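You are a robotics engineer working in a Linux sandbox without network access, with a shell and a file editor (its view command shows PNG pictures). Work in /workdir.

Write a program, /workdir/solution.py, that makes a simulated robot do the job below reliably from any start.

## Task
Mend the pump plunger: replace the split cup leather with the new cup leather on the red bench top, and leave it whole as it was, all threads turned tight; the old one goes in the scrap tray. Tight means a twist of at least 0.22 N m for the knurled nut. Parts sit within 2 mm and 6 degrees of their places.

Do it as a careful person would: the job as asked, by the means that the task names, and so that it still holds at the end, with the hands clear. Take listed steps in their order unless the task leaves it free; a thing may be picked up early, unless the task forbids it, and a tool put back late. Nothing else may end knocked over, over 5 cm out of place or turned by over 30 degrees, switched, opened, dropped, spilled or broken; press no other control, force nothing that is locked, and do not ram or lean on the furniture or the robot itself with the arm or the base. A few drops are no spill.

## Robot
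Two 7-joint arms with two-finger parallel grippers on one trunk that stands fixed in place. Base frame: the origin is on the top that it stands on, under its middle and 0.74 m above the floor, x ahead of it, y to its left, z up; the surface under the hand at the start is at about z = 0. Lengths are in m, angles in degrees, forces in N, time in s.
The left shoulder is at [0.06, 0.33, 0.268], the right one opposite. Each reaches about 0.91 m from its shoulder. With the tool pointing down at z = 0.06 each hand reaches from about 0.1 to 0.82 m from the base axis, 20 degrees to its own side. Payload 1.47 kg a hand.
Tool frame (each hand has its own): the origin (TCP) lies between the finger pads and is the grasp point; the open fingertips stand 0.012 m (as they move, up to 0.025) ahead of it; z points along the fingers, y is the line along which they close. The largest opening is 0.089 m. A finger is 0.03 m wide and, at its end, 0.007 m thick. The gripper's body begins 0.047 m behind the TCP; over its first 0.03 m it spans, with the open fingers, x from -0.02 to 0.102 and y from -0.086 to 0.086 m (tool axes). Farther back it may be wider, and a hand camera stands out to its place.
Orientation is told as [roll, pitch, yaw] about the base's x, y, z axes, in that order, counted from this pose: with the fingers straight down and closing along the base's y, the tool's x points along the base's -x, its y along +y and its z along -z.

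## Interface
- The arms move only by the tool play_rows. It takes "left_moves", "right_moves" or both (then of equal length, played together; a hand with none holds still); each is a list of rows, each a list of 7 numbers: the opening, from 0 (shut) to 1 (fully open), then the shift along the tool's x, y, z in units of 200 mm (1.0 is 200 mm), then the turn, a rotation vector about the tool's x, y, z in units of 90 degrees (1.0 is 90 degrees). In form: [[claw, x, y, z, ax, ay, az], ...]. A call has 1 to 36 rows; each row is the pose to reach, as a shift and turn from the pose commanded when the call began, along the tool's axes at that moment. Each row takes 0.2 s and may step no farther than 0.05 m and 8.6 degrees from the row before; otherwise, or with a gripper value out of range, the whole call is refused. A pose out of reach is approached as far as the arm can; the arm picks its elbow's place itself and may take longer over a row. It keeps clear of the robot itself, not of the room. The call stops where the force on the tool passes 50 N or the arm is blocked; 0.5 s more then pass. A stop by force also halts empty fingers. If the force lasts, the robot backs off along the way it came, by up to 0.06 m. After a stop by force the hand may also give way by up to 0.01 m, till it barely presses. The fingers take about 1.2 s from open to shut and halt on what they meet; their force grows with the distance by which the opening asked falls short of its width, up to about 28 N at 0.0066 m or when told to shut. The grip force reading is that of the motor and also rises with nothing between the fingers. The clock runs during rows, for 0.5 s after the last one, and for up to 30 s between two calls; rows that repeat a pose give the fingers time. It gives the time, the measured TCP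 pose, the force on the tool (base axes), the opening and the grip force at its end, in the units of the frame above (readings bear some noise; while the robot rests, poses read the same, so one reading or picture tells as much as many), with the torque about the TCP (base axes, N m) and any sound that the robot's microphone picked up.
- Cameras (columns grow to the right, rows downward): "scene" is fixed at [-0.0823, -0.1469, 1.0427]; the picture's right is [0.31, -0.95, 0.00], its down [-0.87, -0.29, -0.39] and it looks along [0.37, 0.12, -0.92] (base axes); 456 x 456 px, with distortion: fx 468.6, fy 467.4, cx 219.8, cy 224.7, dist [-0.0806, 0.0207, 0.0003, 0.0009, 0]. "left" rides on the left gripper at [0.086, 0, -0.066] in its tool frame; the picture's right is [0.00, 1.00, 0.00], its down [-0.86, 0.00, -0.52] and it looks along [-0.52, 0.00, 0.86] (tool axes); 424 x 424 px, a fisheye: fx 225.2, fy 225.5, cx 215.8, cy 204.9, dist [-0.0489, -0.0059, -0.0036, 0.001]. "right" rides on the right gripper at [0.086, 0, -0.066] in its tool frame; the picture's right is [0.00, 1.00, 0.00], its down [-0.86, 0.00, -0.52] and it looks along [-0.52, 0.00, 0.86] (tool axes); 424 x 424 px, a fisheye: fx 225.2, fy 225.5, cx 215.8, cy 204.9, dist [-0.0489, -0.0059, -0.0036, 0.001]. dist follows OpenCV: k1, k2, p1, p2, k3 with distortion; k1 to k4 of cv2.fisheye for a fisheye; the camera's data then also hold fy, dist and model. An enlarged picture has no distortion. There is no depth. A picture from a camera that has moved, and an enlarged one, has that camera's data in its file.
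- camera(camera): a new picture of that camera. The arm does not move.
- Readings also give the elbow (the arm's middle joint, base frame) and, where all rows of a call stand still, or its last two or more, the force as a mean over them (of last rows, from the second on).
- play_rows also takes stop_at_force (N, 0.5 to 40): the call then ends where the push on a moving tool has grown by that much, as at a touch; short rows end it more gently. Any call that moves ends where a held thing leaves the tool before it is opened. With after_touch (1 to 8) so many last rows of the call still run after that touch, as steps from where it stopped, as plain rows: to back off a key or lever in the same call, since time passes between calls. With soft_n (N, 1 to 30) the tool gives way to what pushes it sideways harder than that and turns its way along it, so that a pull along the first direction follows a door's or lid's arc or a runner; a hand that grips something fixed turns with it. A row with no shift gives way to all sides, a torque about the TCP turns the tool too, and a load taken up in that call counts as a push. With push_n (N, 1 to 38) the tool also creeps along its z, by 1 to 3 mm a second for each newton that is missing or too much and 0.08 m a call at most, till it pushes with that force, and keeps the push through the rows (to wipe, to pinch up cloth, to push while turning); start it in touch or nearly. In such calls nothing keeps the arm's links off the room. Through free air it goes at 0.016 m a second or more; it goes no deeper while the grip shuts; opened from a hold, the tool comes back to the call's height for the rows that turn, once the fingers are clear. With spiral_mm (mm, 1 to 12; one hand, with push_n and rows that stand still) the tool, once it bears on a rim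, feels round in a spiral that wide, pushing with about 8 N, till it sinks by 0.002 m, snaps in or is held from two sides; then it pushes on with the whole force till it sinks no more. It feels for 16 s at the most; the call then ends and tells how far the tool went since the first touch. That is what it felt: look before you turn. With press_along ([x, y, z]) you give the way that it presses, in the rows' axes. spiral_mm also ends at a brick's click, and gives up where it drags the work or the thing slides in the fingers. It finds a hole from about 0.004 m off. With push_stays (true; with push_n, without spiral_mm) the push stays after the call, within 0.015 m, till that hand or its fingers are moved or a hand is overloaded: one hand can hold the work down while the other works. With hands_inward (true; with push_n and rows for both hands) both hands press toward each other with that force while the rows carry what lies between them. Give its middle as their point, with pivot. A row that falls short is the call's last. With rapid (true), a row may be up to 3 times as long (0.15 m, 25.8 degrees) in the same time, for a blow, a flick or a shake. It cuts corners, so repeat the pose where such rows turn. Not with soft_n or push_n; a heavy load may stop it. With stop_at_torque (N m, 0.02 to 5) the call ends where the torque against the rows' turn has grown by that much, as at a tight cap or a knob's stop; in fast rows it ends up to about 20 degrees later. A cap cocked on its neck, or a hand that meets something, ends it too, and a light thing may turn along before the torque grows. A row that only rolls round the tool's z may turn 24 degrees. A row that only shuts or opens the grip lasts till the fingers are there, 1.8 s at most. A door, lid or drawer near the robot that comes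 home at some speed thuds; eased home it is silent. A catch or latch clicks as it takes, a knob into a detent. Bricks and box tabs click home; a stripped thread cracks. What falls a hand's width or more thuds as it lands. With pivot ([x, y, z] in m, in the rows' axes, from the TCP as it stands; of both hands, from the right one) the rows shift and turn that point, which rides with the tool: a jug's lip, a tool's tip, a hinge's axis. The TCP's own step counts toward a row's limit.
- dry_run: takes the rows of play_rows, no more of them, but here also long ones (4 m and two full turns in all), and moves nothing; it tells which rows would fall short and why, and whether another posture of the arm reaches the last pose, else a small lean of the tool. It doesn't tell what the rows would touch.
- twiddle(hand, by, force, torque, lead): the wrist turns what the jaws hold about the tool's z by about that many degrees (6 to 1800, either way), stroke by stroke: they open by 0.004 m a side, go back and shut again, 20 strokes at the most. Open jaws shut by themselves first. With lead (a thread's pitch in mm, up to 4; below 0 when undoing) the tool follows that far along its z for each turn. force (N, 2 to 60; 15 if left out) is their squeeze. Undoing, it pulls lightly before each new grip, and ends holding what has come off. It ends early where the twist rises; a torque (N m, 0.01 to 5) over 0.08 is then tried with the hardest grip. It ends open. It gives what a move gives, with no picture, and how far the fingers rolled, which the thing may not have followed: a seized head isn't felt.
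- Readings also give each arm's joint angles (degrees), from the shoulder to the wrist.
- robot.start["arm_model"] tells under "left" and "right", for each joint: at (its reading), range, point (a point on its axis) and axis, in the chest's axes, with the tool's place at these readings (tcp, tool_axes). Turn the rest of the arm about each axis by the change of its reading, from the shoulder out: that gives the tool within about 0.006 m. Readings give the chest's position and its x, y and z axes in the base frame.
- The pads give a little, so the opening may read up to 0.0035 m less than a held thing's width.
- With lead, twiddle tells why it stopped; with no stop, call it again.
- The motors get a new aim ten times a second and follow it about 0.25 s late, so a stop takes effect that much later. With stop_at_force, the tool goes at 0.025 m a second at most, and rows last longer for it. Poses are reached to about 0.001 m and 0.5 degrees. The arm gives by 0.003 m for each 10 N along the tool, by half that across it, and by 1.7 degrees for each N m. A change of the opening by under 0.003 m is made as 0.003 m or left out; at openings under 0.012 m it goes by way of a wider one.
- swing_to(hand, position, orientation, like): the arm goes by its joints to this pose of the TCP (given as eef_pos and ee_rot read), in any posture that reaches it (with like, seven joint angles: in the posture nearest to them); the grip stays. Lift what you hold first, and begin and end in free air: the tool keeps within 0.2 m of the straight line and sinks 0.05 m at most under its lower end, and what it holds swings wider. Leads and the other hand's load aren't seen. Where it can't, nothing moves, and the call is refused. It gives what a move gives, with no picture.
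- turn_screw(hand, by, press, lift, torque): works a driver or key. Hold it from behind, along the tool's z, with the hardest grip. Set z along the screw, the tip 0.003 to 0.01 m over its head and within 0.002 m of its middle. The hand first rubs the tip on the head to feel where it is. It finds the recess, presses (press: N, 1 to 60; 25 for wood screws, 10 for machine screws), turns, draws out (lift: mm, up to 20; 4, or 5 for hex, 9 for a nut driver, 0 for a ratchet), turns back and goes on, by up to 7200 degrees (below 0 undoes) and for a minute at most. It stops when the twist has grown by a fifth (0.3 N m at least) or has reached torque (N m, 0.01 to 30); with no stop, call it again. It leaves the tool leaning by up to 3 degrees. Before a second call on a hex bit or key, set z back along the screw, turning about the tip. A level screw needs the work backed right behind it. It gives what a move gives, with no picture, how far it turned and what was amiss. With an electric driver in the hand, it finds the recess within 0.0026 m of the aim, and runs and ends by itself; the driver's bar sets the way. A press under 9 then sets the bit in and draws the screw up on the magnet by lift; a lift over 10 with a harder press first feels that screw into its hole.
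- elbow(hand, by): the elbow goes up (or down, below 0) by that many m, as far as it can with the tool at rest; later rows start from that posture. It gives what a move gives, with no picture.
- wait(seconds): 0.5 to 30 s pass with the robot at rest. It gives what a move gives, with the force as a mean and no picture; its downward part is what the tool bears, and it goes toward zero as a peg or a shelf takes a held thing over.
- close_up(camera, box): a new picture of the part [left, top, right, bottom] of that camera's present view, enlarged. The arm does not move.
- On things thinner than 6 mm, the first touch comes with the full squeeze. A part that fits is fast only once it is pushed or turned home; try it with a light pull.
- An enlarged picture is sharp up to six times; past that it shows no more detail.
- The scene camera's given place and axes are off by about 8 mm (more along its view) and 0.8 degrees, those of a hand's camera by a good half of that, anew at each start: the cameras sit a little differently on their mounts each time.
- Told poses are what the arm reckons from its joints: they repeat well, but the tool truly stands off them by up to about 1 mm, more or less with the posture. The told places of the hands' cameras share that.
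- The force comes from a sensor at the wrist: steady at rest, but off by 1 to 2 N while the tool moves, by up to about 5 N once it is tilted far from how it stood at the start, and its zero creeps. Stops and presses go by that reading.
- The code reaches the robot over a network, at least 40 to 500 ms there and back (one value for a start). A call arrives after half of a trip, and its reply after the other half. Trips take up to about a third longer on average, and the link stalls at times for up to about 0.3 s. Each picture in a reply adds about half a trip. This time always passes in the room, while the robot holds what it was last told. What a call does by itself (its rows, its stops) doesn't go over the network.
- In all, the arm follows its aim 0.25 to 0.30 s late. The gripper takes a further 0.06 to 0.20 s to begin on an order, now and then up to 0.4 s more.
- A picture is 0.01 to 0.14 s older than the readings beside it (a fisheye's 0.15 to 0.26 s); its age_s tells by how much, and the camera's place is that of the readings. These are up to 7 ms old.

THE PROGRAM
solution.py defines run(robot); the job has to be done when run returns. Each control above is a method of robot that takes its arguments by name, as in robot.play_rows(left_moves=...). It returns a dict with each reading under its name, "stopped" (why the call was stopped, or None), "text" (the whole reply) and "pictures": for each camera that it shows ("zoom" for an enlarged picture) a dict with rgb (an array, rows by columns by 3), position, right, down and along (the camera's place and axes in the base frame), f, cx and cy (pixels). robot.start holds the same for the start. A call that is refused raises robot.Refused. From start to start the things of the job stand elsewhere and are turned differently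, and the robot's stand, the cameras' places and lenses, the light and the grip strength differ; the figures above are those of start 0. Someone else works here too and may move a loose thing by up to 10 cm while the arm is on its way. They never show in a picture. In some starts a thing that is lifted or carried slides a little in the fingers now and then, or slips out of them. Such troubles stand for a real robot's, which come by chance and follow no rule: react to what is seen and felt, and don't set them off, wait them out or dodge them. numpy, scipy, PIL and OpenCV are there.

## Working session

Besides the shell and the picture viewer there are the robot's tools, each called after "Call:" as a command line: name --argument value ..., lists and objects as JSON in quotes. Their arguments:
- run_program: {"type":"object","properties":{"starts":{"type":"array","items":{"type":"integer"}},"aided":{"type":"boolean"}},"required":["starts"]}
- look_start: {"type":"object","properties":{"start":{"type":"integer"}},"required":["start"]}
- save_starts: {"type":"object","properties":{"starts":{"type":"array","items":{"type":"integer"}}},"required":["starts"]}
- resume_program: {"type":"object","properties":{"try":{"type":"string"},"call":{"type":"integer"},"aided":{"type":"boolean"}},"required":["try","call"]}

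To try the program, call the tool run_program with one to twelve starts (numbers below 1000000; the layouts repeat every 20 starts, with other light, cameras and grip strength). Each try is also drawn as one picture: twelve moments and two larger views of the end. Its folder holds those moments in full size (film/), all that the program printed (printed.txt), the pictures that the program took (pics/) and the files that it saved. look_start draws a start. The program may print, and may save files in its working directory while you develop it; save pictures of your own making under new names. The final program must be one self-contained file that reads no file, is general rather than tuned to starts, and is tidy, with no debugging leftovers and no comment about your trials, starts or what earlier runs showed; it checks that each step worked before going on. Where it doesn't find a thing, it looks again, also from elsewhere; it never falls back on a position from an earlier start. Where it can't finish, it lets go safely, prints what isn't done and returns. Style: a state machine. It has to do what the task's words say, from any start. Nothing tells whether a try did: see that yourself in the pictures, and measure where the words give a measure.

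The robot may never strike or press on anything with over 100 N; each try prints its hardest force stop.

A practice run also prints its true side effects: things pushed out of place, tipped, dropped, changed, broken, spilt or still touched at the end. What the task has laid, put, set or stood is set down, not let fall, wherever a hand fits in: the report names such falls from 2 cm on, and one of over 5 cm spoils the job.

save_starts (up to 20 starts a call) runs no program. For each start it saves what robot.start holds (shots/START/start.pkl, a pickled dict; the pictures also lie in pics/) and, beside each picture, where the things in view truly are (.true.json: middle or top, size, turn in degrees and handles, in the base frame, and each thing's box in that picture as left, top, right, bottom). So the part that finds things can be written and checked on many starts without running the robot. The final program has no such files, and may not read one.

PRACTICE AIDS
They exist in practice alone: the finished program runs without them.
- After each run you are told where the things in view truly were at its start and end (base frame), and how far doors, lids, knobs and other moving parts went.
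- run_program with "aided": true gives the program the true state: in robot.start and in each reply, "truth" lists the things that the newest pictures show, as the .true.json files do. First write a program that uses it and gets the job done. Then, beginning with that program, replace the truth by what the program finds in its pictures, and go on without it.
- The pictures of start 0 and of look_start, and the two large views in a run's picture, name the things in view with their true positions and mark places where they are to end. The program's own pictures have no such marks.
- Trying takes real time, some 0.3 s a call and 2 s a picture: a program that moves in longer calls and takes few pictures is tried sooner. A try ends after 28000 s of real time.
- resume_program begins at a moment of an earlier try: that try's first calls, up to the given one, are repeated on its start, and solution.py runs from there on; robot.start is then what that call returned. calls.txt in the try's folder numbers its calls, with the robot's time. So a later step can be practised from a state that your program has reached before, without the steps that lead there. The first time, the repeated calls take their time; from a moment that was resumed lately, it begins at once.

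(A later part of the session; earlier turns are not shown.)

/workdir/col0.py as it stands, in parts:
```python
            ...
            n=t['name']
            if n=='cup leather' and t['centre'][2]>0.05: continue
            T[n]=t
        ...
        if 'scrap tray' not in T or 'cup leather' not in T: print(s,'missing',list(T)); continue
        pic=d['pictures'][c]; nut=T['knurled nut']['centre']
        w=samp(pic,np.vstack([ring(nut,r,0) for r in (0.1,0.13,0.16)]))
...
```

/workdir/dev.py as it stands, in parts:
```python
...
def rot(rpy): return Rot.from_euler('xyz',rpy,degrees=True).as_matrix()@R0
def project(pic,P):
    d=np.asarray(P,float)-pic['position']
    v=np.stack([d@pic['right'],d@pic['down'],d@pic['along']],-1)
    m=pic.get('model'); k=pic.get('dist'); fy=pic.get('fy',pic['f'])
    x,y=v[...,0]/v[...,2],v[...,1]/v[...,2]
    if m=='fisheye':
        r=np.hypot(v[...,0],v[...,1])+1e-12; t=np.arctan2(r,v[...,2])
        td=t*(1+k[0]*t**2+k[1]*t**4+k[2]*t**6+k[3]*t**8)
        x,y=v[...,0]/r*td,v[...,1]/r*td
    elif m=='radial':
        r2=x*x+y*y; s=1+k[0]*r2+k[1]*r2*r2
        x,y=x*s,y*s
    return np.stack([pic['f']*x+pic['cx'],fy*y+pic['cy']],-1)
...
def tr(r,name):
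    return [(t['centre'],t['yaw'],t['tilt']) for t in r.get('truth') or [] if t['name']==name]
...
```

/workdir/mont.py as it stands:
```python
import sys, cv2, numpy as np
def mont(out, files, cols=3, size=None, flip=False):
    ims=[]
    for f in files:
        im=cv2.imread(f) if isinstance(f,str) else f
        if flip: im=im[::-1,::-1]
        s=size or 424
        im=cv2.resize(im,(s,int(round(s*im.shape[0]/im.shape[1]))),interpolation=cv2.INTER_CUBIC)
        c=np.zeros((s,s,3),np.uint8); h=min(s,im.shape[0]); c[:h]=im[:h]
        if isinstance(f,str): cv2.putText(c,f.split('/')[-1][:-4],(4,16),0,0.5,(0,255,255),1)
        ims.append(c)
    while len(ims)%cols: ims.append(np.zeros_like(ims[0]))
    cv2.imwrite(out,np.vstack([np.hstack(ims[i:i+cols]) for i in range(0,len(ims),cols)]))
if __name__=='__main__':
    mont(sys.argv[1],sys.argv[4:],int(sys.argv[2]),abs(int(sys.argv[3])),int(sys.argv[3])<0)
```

View /workdir/tmp/a.png

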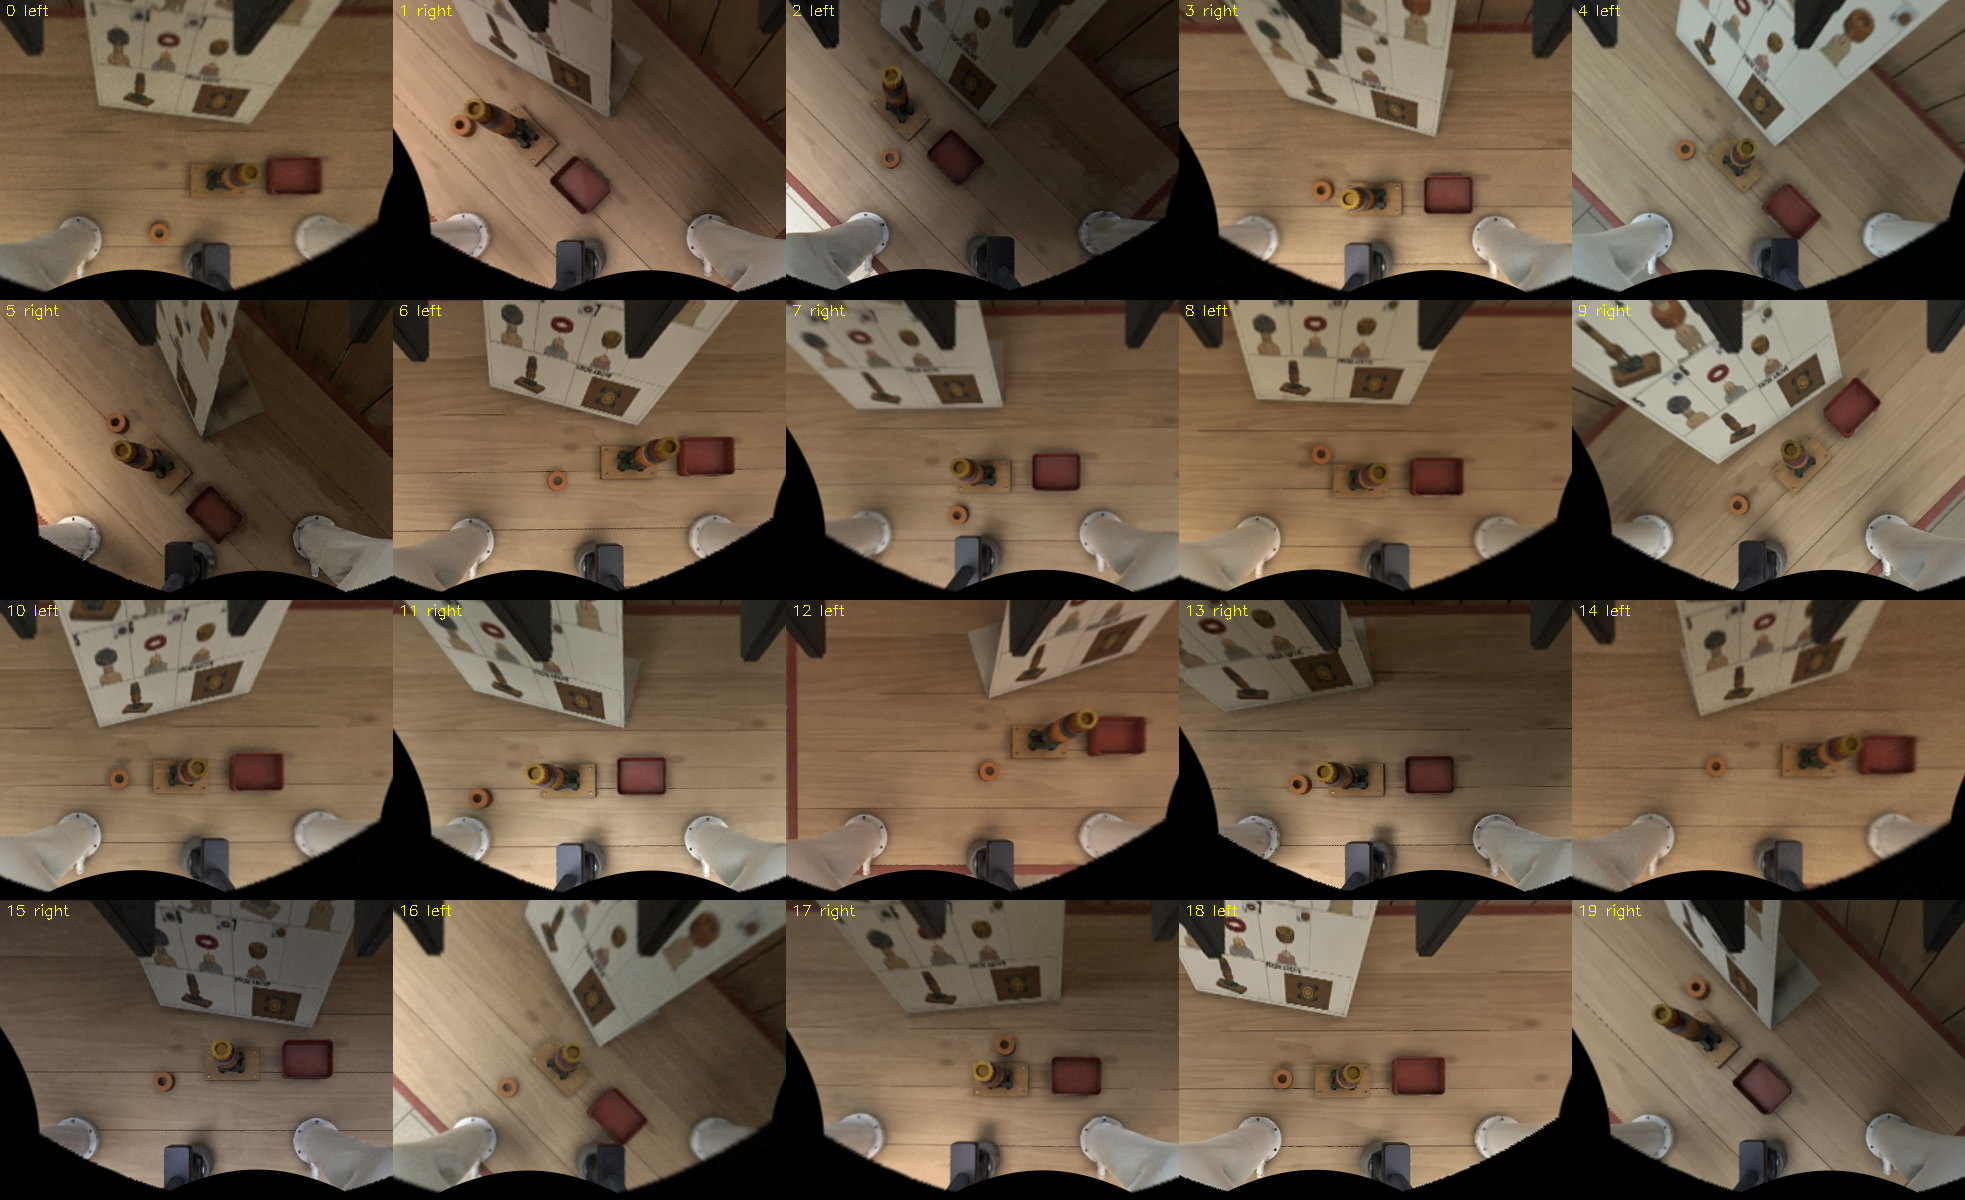

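```bash
cd /workdir; cat > surv1.py <<'E'
import pickle, glob, numpy as np, cv2
from dev import project
def ortho(pic,z=0,x=(-0.02,0.72),y=(-0.5,0.5),res=0.003):
    X,Y=np.meshgrid(np.arange(x[1],x[0],-res),np.arange(y[1],y[0],-res),indexing='ij')
    P=np.stack([X,Y,np.full_like(X,z)],-1); u=project(pic,P).astype(np.float32)
    return cv2.remap(cv2.GaussianBlur(pic['rgb'].astype(np.float32),(0,0),0.8),u[...,0],u[...,1],cv2.INTER_LINEAR)
ims=[]
for s,c in ((2,'left'),(2,'right'),(5,'right'),(13,'right'),(15,'right'),(17,'right'),(0,'left'),(14,'left')):
    d=pickle.load(open(glob.glob(f'runs/01[56]_start{1000+s}/survey.pkl')[0],'rb'))
    im=ortho(d[c]); l=np.log(im+4); f=np.stack([l[...,0]-l[...,1],l[...,1]-l[...,2],l.mean(-1)],-1)
    ref=np.median(f[120:210,60:270].reshape(-1,3),0); print(s,c,ref); f-=ref
    g=lambda a,k:cv2.applyColorMap(np.clip(128+a*k,0,255).astype(np.uint8),cv2.COLORMAP_JET)
    ims.append(np.hstack([np.clip(im[:,:,::-1]*150/np.exp(ref[2]),0,255).astype(np.uint8),g(f[...,0],400),g(f[...,1],400)]))
cv2.imwrite('tmp/a.png',np.vstack([np.hstack(ims[i:i+2]) for i in (0,2,4,6)]))
E
python surv1.py
```

```text
2 left [0.1783011  0.22870922 3.8635426 ]
2 right [0.17491889 0.18874621 4.0661993 ]
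5 right [0.2372489 0.3062384 4.060541 ]
13 right [0.19359303 0.2704916  4.517614  ]
15 right [0.14501905 0.14461493 4.5765395 ]
17 right [0.18987775 0.23910928 4.666931  ]
0 left [0.22676969 0.34911633 4.549776  ]
14 left [0.24719477 0.33723748 4.6433363 ]
```

View /workdir/tmp/a.png

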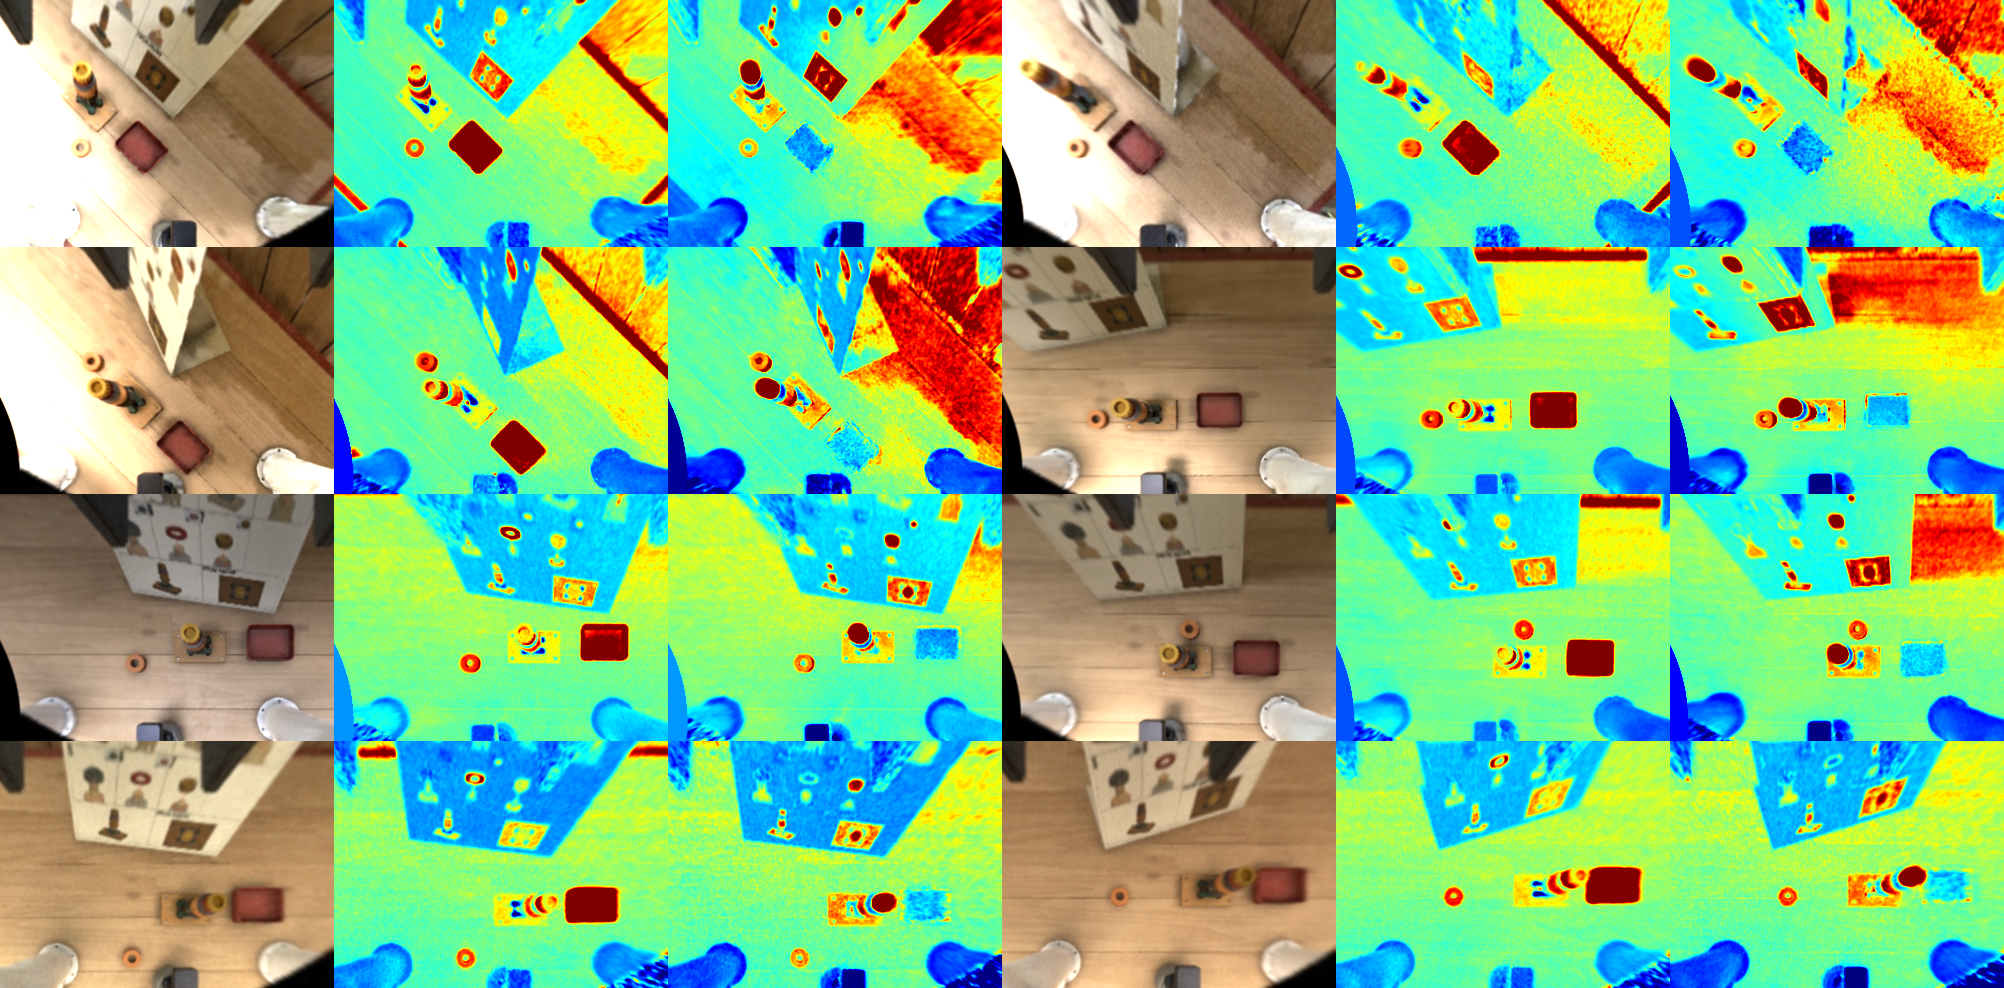

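```bash
mkdir -p /workdir/src; cd /workdir; df -h . | tail -1; cat > src/a_vision.py <<'E'
"""Mends the pump plunger: the split cup leather is exchanged for the new one.

The nut is undone and the parts above the split leather are parked on the bench.
The split leather goes into the scrap tray, the stack is rebuilt round the new
leather and the nut is turned tight. Everything is found with the hand cameras.
Lengths are in m and angles in degrees, unless a name or comment says otherwise.
"""
from dataclasses import dataclass, replace
from itertools import product

import cv2
import numpy as np
from scipy.ndimage import map_coordinates
from scipy.optimize import least_squares
from scipy.spatial.transform import Rotation

MM = 0.001
UP = np.array([0.0, 0.0, 1.0])


# ---------------------------------------------------------------- the things

@dataclass(frozen=True)
class Kind:
    """A round part. Its edges are (radius, height) in mm and the arc that shows from above."""
    name: str
    radius: float
    height: float
    hue: tuple          # log(R/G) and log(G/B) of its top, less those of the bench
    edges: tuple
    bore_foot: float = 0.0      # where its bore begins, over its foot


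CUP_EDGES = ((12.4, 16, "all"), (26.2, 15.0, "far"), (27, 0, "near"), (12.4, 12, "back"))
LEATHER = Kind("cup leather", 27 * MM, 16 * MM, (0.18, 0.16), CUP_EDGES, 12 * MM)
SPLIT = Kind("split cup leather", 27 * MM, 16 * MM, (-0.10, -0.22), CUP_EDGES, 12 * MM)
SPACER = Kind("brass spacer", 22.5 * MM, 26 * MM, (0.04, 0.47),
              ((12.4, 26, "all"), (21, 26, "near"), (21.7, 25.3, "far"), (22.5, 0, "near")))
FOLLOWER = Kind("iron follower", 25 * MM, 15 * MM, (-0.25, -0.30),
                ((12.4, 15, "all"), (16.5, 15, "near"), (25, 9, "sides"), (25, 9, "near"), (25, 0, "near")))
WASHER = Kind("fibre washer", 21.5 * MM, 4 * MM, (0.55, -0.15),
              ((12.4, 4, "all"), (21.5, 4, "far"), (21.5, 0, "near"), (12.4, 0, "back")))
NUT = Kind("knurled nut", 20 * MM, 16 * MM, (0.04, 0.47), ((12.2, 16, "all"), (19, 16, "all")))
ROD = Kind("rod", 11 * MM, 0.130, (0.04, 0.47), ((10.4, 130, "all"),))

# Angles round a part, counted from the side that faces the camera.
ARCS = {"all": np.arange(0, 360, 6), "near": np.arange(-60, 61, 4), "far": np.arange(108, 253, 4),
        "back": np.arange(144, 217, 6), "sides": np.r_[70:131:6, 230:291:6]}

NUT_TOP = 0.137
TRAY_SIZE, TRAY_HEIGHT, TRAY_FLOOR = (0.13, 0.10), 0.028, 0.004
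LEAFLET_WIDTH, LEAFLET_DEPTH, LEAFLET_HEIGHT, LEAFLET_LEAN = 0.42, 0.2, 0.27, 0.5


def direction(angle):
    return np.array([np.cos(np.radians(angle)), np.sin(np.radians(angle))])


def bearing(vector):
    return np.degrees(np.arctan2(vector[1], vector[0]))


def wrap(angle):
    return (angle + 180) % 360 - 180


def distance(a, b):
    """Between two places, as seen from above."""
    return float(np.hypot(a[0] - b[0], a[1] - b[1]))


def unit(vectors):
    return vectors / np.linalg.norm(vectors, axis=-1, keepdims=True)


# ---------------------------------------------------------------- pictures

class View:
    """A picture of a hand camera; mount corrects the camera's place on the tool."""

    def __init__(self, picture, tool_axes, mount):
        self.picture, self.tool_axes = picture, tool_axes
        self.remount(mount)

    def remount(self, mount):
        told, tool = self.picture, self.tool_axes
        turn = tool @ Rotation.from_rotvec(mount[3:], degrees=True).as_matrix() @ tool.T
        self.position = told["position"] + tool @ mount[:3] * MM
        self.axes = np.array([told["right"], told["down"], told["along"]]) @ turn.T

    def project(self, points):
        lens = self.picture
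        x, y, z = np.moveaxis((points - self.position) @ self.axes.T, -1, 0)
        if lens.get("model") == "fisheye":
            off_axis = np.hypot(x, y) + 1e-9
            angle = np.minimum(np.arctan2(off_axis, z), 1.3)
            scale = angle * np.polyval([*lens["dist"][::-1], 1], angle ** 2) / off_axis
        else:
            scale = 1 / np.maximum(z, 1e-3)
        return np.stack([lens["cx"] + lens["f"] * x * scale,
                         lens["cy"] + lens.get("fy", lens["f"]) * y * scale], -1)

    def colours(self, points):
        """The logarithm of the colour at these places; NaN where the picture has none."""
        image = cv2.GaussianBlur(self.picture["rgb"].astype(np.float32), (0, 0), 0.6)
        image[image.max(-1) < 8] = np.nan
        pixels = self.project(points).astype(np.float32)
        return np.log(4 + cv2.remap(image, pixels, None, cv2.INTER_LINEAR, borderValue=(np.nan,) * 3))

    def hues(self, points):
        """log(R/G) and log(G/B) at these places, less those of the bench; 0 where unseen."""
        bench = -np.diff(self.colours(Plan((0.25, 0), (0.17, 0.4), 8 * MM).points(0)))
        return np.nan_to_num(-np.diff(self.colours(points)) - np.nanmedian(bench, axis=(0, 1)))


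class Plan:
    """A grid over the bench: rows run along x, columns along y."""

    def __init__(self, centre, half_size, cell):
        self.cell = cell
        self.xy = np.stack(np.meshgrid(*[np.arange(c - h, c + h, cell) for c, h in zip(centre, half_size)],
                                       indexing="ij"), -1)

    def points(self, height):
        return np.dstack([self.xy, np.full(self.xy.shape[:2], height)])

    def offsets(self, reach):
        """The x and y of each cell of a filter kernel."""
        steps = np.arange(-int(reach / self.cell), int(reach / self.cell) + 1) * self.cell
        return np.meshgrid(steps, steps, indexing="ij")

    def peak(self, scores):
        index = np.unravel_index(np.argmax(scores), scores.shape)
        return float(scores[index]), self.xy[index]


def mean_over(values, region):
    """For each cell, the mean of the values under a kernel-shaped region round it."""
    return cv2.filter2D(np.float32(values), -1, np.float32(region / region.sum()), borderType=cv2.BORDER_CONSTANT)


def edge_field(image, blur):
    """For each pixel the doubled direction of its edge, as a complex number of size up to 1."""
    down, right = np.gradient(cv2.GaussianBlur(np.float32(image), (0, 0), blur), axis=(0, 1))
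    energy = (right ** 2 + down ** 2).sum(-1)
    return ((right + 1j * down) ** 2).sum(-1) / (energy + 5 * np.median(energy[energy > 0]))


# ---------------------------------------------------------------- finding things in wide pictures

def ring_scores(view, plan, kind, foot):
    """How much each cell looks like the middle of such a part, by its colour and its round edges."""
    points = plan.points(foot + kind.height)
    x, y = plan.offsets(kind.radius + 16 * MM)
    radius = np.hypot(x, y)
    hue = np.array(kind.hue)
    hues = view.hues(points)
    along = hues @ hue / (hue @ hue)
    across = np.linalg.norm(hues - along[..., None] * hue, axis=-1) / np.linalg.norm(hue)
    alike = np.clip(1.5 * along, 0, 1) * np.clip(1.5 - 2 * across / np.maximum(along, 0.3), 0, 1)
    face = mean_over(alike, (radius > 13 * MM) & (radius < kind.radius - 2 * MM))
    around = mean_over(alike, (radius > kind.radius + 6 * MM) & (radius < kind.radius + 16 * MM))
    field = edge_field(np.nan_to_num(view.colours(points)), 0.8)
    outward = np.exp(2j * np.arctan2(x, y))
    rims = sum(np.exp(-0.5 * ((radius - rim) / plan.cell) ** 2) for rim in (12 * MM, kind.radius - MM))
    kernel = outward * rims / rims.sum()
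    roundness = sum(cv2.filter2D(np.float32(part(field)), -1, np.float32(part(kernel)))
                    for part in (np.real, np.imag))
    return np.clip(face - 0.6 * around, 0, 1) * np.clip(roundness, 0, 1)


def best_rectangle(plan, values, size, yaws, open_back=False):
    """The rectangle that best covers the high values and nothing more: score, middle and yaw."""
    margin = 0.025
    x, y = plan.offsets(np.hypot(*size) / 2 + 1.5 * margin)
    found = []
    for yaw in yaws:
        cos, sin = direction(yaw)
        u, v = x * cos + y * sin, y * cos - x * sin
        outside = np.maximum(abs(u) - size[0] / 2, abs(v) - size[1] / 2)
        border = (outside > 0) & (outside < margin) & ((u < 0) | (not open_back))
        found.append((*plan.peak(mean_over(values, outside <= 0) - mean_over(values, border)), yaw))
    return max(found, key=lambda rectangle: rectangle[0])


def find_plunger(views):
    plan = Plan((0.3, 0), (0.27, 0.45), 1.5 * MM)
    blurred = [cv2.dilate(ring_scores(view, plan, NUT, NUT_TOP - NUT.height), np.ones((5, 5))) for view in views]
    score, place = plan.peak(cv2.GaussianBlur(np.mean(np.sqrt(blurred), axis=0), (0, 0), 2))
    return place if score > 0.25 else None


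def find_tray(views, near=(0.3, 0), within=(0.35, 0.6)):
    """The tray's middle and the bearing of its long side."""
    plan = Plan(near, within, 3 * MM)
    hues = [view.hues(plan.points(0.7 * TRAY_HEIGHT)) for view in views]
    red = np.mean([np.clip((hue[..., 0] - 0.5 * hue[..., 1] - 0.1) / 0.15, 0, 1) for hue in hues], axis=0)
    score, place, yaw = best_rectangle(plan, red, TRAY_SIZE, range(0, 180, 3))
    return (place, yaw) if score > 0.6 else None


def find_leaflet(views):
    """The middle of the leaflet's foot and the bearing in which it leans back."""
    plan, strip = Plan((0.42, 0), (0.36, 0.65), 5 * MM), 0.04
    paper = np.min([np.clip(-view.hues(plan.points(0))[..., 0] / 0.07, 0, 1) for view in views], axis=0)
    score, place, yaw = best_rectangle(plan, paper, (strip, LEAFLET_WIDTH), range(-84, 85, 2), open_back=True)
    return (place - direction(yaw) * strip / 2, yaw) if score > 0.3 else None


def loose_candidates(view, kind, allowed, count=3):
    """The likeliest places of such a part on the bench, where allowed(points) holds."""
    plan = Plan((0.27, 0), (0.4, 0.62), 2 * MM)
    scores = ring_scores(view, plan, kind, 0) * allowed(plan.points(kind.height))
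    places = []
    for _ in range(count):
        score, place = plan.peak(scores)
        if score > 0.05:
            places.append(place)
        scores[np.linalg.norm(plan.xy - place, axis=-1) < 0.03] = 0
    return places


# ---------------------------------------------------------------- measuring parts in close-ups
# A part's pose is five numbers: its foot's middle in mm and the lean of its axis toward x and y.

def axis_of(pose):
    return unit(np.concatenate([np.tan(np.radians(pose[..., 3:])), np.ones_like(pose[..., :1])], -1))


def outline(view, edges, pose):
    """The pixels of a part's edges and their normals, for one pose or an array of poses."""
    radius, height, angle = np.concatenate(
        [np.broadcast_arrays(r * MM, h * MM, np.radians(ARCS[arc])) for r, h, arc in edges], axis=1)[..., None]
    foot, axis = pose[..., None, :3] * MM, axis_of(pose)[..., None, :]
    side = unit(np.cross(axis, view.position - foot))
    front = np.cross(side, axis)
    points = foot + height * axis + radius * (np.cos(angle) * front + np.sin(angle) * side)
    pixels = view.project(points)
    tangents = unit(view.project(points + 1e-4 * (np.cos(angle) * side - np.sin(angle) * front)) - pixels)
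    return pixels, tangents[..., ::-1] * (1, -1)


def edge_match(view, edges, poses, blur):
    """How well the picture's edges follow the outline, from 0 to 1, for each pose."""
    field = np.pad(edge_field(np.sqrt(view.picture["rgb"], dtype=np.float32), blur), 1)
    pixels, normals = outline(view, edges, poses)
    columns, rows = np.moveaxis(np.clip(np.rint(pixels).astype(int) + 1, 0, len(field) - 1), -1, 0)
    return (field[rows, columns] * (normals[..., 0] - 1j * normals[..., 1]) ** 2).real.mean(-1)


def nearest_edges(view, edges, pose, reach):
    """For each pixel of the outline: the strongest edge across it, its normal and its weight."""
    image = cv2.GaussianBlur(np.sqrt(view.picture["rgb"], dtype=np.float32), (0, 0), 1.0)
    pixels, normals = outline(view, edges, pose)
    steps = np.arange(-reach - 1, reach + 1.01, 0.2)
    lines = (pixels[:, None, None] + steps[:, None, None] * normals[:, None, None]
             + np.arange(-3, 4, 1.5)[:, None] * (normals[:, ::-1] * (1, -1))[:, None, None])
    profile = np.stack([map_coordinates(image[..., k], [lines[..., 1], lines[..., 0]], order=1, mode="nearest")
                        for k in range(3)], -1).mean(2)
    strength = np.linalg.norm(profile[:, 6:] - profile[:, :-6], axis=-1)
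    steps = steps[3:-3]
    peaks = (strength >= np.roll(strength, 1, 1)) & (strength >= np.roll(strength, -1, 1))
    peaks[:, [0, -1]] = False
    rating = peaks * np.sqrt(strength) * np.exp(-0.5 * (steps / reach) ** 2)
    best = rating.argmax(1)
    inside = ((pixels > 4) & (pixels < len(image) - 4)).all(1)
    weight = inside * np.clip(rating.max(1) / 0.6, 0, 1)
    return pixels + steps[best, None] * normals, normals, weight


def edge_errors(view, edges, pose, seen):
    pixels, normals, weight = seen
    return weight * ((outline(view, edges, pose)[0] - pixels) * normals).sum(1)


def fit_part(view, edges, expected, spread, candidates):
    """Takes the best of the candidate poses and refines it. Gives the pose and how well it matches."""
    pose = candidates[np.argmax(edge_match(view, edges, candidates, 2.0))]
    for reach in (5, 3, 2):
        seen = nearest_edges(view, edges, pose, reach)
        pose = least_squares(
            lambda p: np.r_[soften(edge_errors(view, edges, p, seen), reach / 4), (p - expected) / spread],
            pose, max_nfev=12).x
    return pose, float(edge_match(view, edges, pose, 1.2))


def soften(errors, scale):
    """Errors reshaped so that their squares count for little far beyond the scale."""
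    return np.sign(errors) * scale * np.sqrt(np.log1p((errors / scale) ** 2))


def poses_round(pose, *axes):
    """All poses that differ from this one by a step of each (change, steps)."""
    return np.array([pose + sum(step * np.asarray(change) for step, (change, _) in zip(steps, axes))
                     for steps in product(*[steps for _, steps in axes])])


def fit_standing(view, kind, foot, within, step=1.0):
    """Measures an upright part whose foot lies within so many mm of the given place."""
    expected = np.r_[np.asarray(foot) / MM, 0, 0]
    steps = np.arange(-within, within + step / 2, step)
    candidates = poses_round(expected, ((1, 0, 0, 0, 0), steps), ((0, 1, 0, 0, 0), steps))
    return fit_part(view, kind.edges, expected, np.array([30, 30, 0.3, 0.2, 0.2]), candidates)


def calibrate(views, poses):
    """From close-ups of the nut: the camera's mount, the nut's pose and the typical error in pixels."""
    spread = np.array([4, 4, 4, 0.5, 0.5, 0.5])
    unknowns = np.r_[np.zeros(6), np.mean(poses, axis=0)[:2]]

    def nut_pose(values):
        return np.r_[values[6:], (NUT_TOP - NUT.height) / MM, 0, 0]

    def errors(values):
        for view in views:
            view.remount(values[:6])
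        return np.concatenate([edge_errors(view, NUT.edges, nut_pose(values), found)
                               for view, found in zip(views, seen)])

    for scale in (30, 3, 1, 0.6):
        seen = [nearest_edges(view, NUT.edges, pose, 2) for view, pose in zip(views, poses)]
        unknowns = least_squares(lambda values: np.r_[0.3 * soften(errors(values), scale), values[:6] / spread],
                                 unknowns, max_nfev=15).x
    return unknowns[:6], nut_pose(unknowns), float(np.median(abs(errors(unknowns))))
E
cat > t_survey.py <<'E'
import pickle, glob, time, numpy as np, sys
exec(open('src/a_vision.py').read())
from dev import rot
np.set_printoptions(precision=3,suppress=True,linewidth=200)
for s in range(20):
    d=pickle.load(open(glob.glob(f'runs/01[56]_start{1000+s}/survey.pkl')[0],'rb'))
    T={}
    for t in d['leftt']+d['rightt']:
        if t['name']=='cup leather' and t['centre'][2]>0.05: continue
        T[t['name']]=t
    V=[View(d[h],rot([0,0,0]),np.zeros(6)) for h in ('left','right')]
    t0=time.time()
    p=find_plunger(V); tr=find_tray(V); lf=find_leaflet(V)
    c=[loose_candidates(v,LEATHER,lambda P:np.hypot(P[...,0]-p[0],P[...,1]-p[1])>0.06) for v in V]
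    L=T['plunger leaflet']; n=direction(L['yaw']+90); e=lf[0]-(np.array(L['centre'][:2])-n*0.0965)
    print(s,'pl',(p-T['knurled nut']['centre'][:2])*1e3//1,'tray',(tr[0]-T['scrap tray']['centre'][:2])*1e3//1,(tr[1]-T['scrap tray']['yaw']+90)%180-90,'leaf',round(e@n*1e3),round(e@direction(L['yaw'])*1e3),lf[1]-L['yaw']-90,'new',[[round(distance(x,T['cup leather']['centre'])*1e3) for x in cc] for cc in c],round(time.time()-t0,1))
E
python t_survey.py
```

```text
/dev/vda        252G  1.7G   80G   3% /
0 pl [-3. -4.] tray [-1. -5.] 0.0 leaf 147 -254 -75.0 new [[9, 415, 154], [11, 278, 385]] 1.7
1 pl [5. 3.] tray [4. 1.] 0.0 leaf 5 -5 0.0 new [[7, 380, 352], [12, 232, 305]] 1.6
2 pl [3. 0.] tray [ 5. -1.] 0.0 leaf -382 242 43.0 new [[5, 322, 327], [5, 180, 237]] 1.7
3 pl [-7. -5.] tray [-5. -4.] 0.0 leaf 229 194 99.0 new [[9, 352, 92], [7, 202, 285]] 1.6
4 pl [ 0. -4.] tray [ 3. -3.] 0.0 leaf -344 240 49.0 new [[0, 583, 557], [10, 216, 417]] 1.6Traceback (most recent call last):
  File "/workdir/t_survey.py", line 15, in <module>
    L=T['plunger leaflet']; n=direction(L['yaw']+90); e=lf[0]-(np.array(L['centre'][:2])-n*0.0965)
      ~^^^^^^^^^^^^^^^^^^^
KeyError: 'plunger leaflet'
```

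```bash
cd /workdir; python - <<'E'
import re
s=open('src/a_vision.py').read()
old=s[s.index('def find_leaflet'):s.index('def loose_candidates')]
new='''def find_leaflet(views, back):
    """The middle of the leaflet's foot and the bearing, roughly that of back, in which it leans."""
    plan, strip = Plan((0.47, 0), (0.31, 0.65), 5 * MM), 0.04
    paper = np.min([np.clip(-view.hues(plan.points(0))[..., 0] / 0.06 - 0.3, 0, 1) for view in views], axis=0)
    paper = cv2.morphologyEx(np.float32(paper), cv2.MORPH_CLOSE, np.ones((21, 21)))
    score, place, yaw = best_rectangle(plan, paper, (strip, LEAFLET_WIDTH), back + np.arange(-40, 41, 2), True)
    return (place - direction(yaw) * strip / 2, yaw) if score > 0.3 else None


'''
open('src/a_vision.py','w').write(s.replace(old,new))
s=open('t_survey.py').read()
s=s.replace("lf=find_leaflet(V)","lf=find_leaflet(V,tr[1]-90)").replace("    for t in d['leftt']+d['rightt']:","    import json\n    for t in sum([json.load(open(f'shots/{s}/pics/000_{c}.true.json'))['things'] for c in ('scene','left','right')],[])+d['leftt']+d['rightt']:")
open('t_survey.py','w').write(s)
E
python t_survey.py
```

```text
0 pl [-3. -4.] tray [-1. -5.] 0.0 leaf -5 4 1.0 new [[9, 415, 154], [11, 278, 385]] 1.5
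1 pl [5. 3.] tray [4. 1.] 0.0 leaf 6 -12 -1.0 new [[7, 380, 352], [12, 232, 305]] 1.4
2 pl [3. 0.] tray [ 5. -1.] 0.0 leaf 3 -5 0.0 new [[5, 322, 327], [5, 180, 237]] 1.4
3 pl [-7. -5.] tray [-5. -4.] 0.0 leaf -4 8 1.0 new [[9, 352, 92], [7, 202, 285]] 1.4
4 pl [ 0. -4.] tray [ 3. -3.] 0.0 leaf 5 -2 0.0 new [[0, 583, 557], [10, 216, 417]] 1.4
5 pl [-3. -1.] tray [0. 0.] 0.0 leaf 4 -4 1.0 new [[5, 589, 554], [7, 231, 232]] 1.4
6 pl [-5. -1.] tray [ 0. -6.] 0.0 leaf -5 -6 0.0 new [[9, 137, 266], [5, 255, 261]] 1.4
7 pl [ 2. -3.] tray [ 5. -1.] 0.0 leaf 5 4 0.0 new [[1, 358, 129], [12, 363, 180]] 1.4
8 pl [-4. -5.] tray [-1. -3.] 0.0 leaf 1 1 0.0 new [[6, 232, 269], [5, 177, 225]] 1.4
9 pl [-1.  2.] tray [-1.  4.] 0.0 leaf 1 8 0.0 new [[4, 504, 142], [4, 443, 529]] 1.4
10 pl [-1.  1.] tray [-1.  3.] 0.0 leaf 6 -4 1.0 new [[3, 407, 107], [8, 223, 380]] 1.5
11 pl [-4.  1.] tray [-1.  0.] 0.0 leaf 1 -14 0.0 new [[5, 443, 400], [10, 302, 366]] 1.5
12 pl [-1.  0.] tray [  4. -10.] 0.0 leaf 4 9 1.0 new [[0, 522, 93], [4, 503, 425]] 1.5
13 pl [-4. -1.] tray [-4. -3.] 0.0 leaf -1 3 0.0 new [[5, 313, 430], [4, 478, 221]] 1.5
14 pl [ 1. -7.] tray [ 6. -3.] 0.0 leaf 1 7 1.0 new [[5, 360, 433], [14, 351, 413]] 1.5
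15 pl [-6. -2.] tray [-3. -6.] 0.0 leaf 1 9 1.0 new [[6, 429, 133], [10, 341, 402]] 1.6
16 pl [-9. -8.] tray [-6. -6.] 0.0 leaf 3 7 -1.0 new [[9, 697, 665], [12, 212, 603]] 1.6
17 pl [-1. -3.] tray [ 2. -8.] 0.0 leaf 4 12 0.0 new [[6, 148, 204], [4, 89, 170]] 1.6
18 pl [-1. -6.] tray [-1. -2.] 0.0 leaf 3 2 1.0 new [[8, 251, 260], [7, 227, 228]] 1.6
19 pl [-4. -3.] tray [1. 1.] 0.0 leaf -2 -9 0.0 new [[5, 171, 142], [7, 194, 108]] 1.6
```

```bash
cd /workdir; cat > t_fit.py <<'E'
import pickle, glob, time, numpy as np, sys
exec(open('src/a_vision.py').read())
from mont import mont
np.set_printoptions(precision=2,suppress=True,linewidth=200)
K={'nut':NUT,'washer':WASHER,'follower':FOLLOWER,'leather':LEATHER,'spacer':SPACER,'split':SPLIT,'rod':ROD}
N={'nut':'knurled nut','washer':'fibre washer','follower':'iron follower','leather':'cup leather','spacer':'brass spacer','split':'split cup leather'}
def draw(v,edges,pose,txt=''):
    im=cv2.resize(v.picture['rgb'][:,:,::-1],None,fx=2,fy=2,interpolation=cv2.INTER_CUBIC)
    for u in outline(v,edges,pose)[0]: cv2.circle(im,(int((u[0]+.5)*8-2),int((u[1]+.5)*8-2)),6,(0,255,0),-1,cv2.LINE_AA,2)
    im=im[::-1,::-1].copy(); cv2.putText(im,txt,(5,40),0,1.1,(0,255,255),2); return im
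if __name__=='__main__':
  ims=[]
  for f in sorted(glob.glob('runs/007_start3/z_*_[ud]*.pkl')):
    z=pickle.load(open(f,'rb')); n=f.split('_')[-2]; k=K[n]
    v=View(z,z['R'],np.array([-1,0.5,2.5,0,0,0]))
    c=min([t['centre'] for t in z['truth'] if t['name']==N[n]],key=lambda c:distance(c,z['tcp']))
    foot=np.array(c)-[0,0,k.height/2]; t0=time.time()
    if 'down' in f: pose,q=fit_standing(v,k,foot+[0.005,-0.004,0],12)
    else:
        e=np.r_[foot*1e3,0,0]+[2,0,2,0,0]; a=z['R'][:,0]
        pose,q=fit_part(v,k.edges,e,np.array([5,5,3,5,5]),poses_round(e,((*a,0,0),range(-8,9)),((0,0,1,0,0),range(-8,9)),((0,0,0,*a[:2]),range(-12,13,4)),((*z['R'][:,1],0,0),(-1,0,1))))
    print(f[16:],pose-np.r_[foot*1e3,0,0],round(q,2),round(time.time()-t0,2)); ims.append(draw(v,k.edges,pose,f'{q:.2f}'))
  mont('tmp/a.png',ims,4,480)
E
python t_fit.py
```

```text
z_001_nut_up.pkl [ 0.27 -0.54 -0.29  0.02 -0.19] 0.85 0.36
z_002_nut_down.pkl [ 1.13 -0.34  0.2  -0.11  0.01] 0.83 0.1
z_004_washer_up.pkl [ 1.26 -0.62 -0.56 -1.21  0.13] 0.83 0.34
z_005_washer_down.pkl [ 1.77  0.09  0.44 -0.13  0.02] 0.91 0.1
z_007_follower_up.pkl [ 1.01 -1.    0.29 -0.6   0.47] 0.9 0.35
z_008_follower_down.pkl [ 1.41 -1.03 -0.3  -0.25  0.03] 0.91 0.1
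z_010_leather_up.pkl [ 0.93 -0.89 -0.4  -0.59  1.16] 0.71 0.3
z_011_leather_down.pkl [ 0.85 -0.31 -0.04 -0.08 -0.07] 0.9 0.11
z_013_spacer_up.pkl [ 1.17 -0.61  0.12 -0.81  0.43] 0.89 0.33
z_014_spacer_down.pkl [ 1.56 -0.86  0.57 -0.2  -0.05] 0.92 0.1
z_016_split_up.pkl [ 1.18 -1.19 -0.27 -0.72 -0.24] 0.86 0.36
z_017_split_down.pkl [ 0.52 -0.82 -0.28 -0.14  0.02] 0.87 0.1
```

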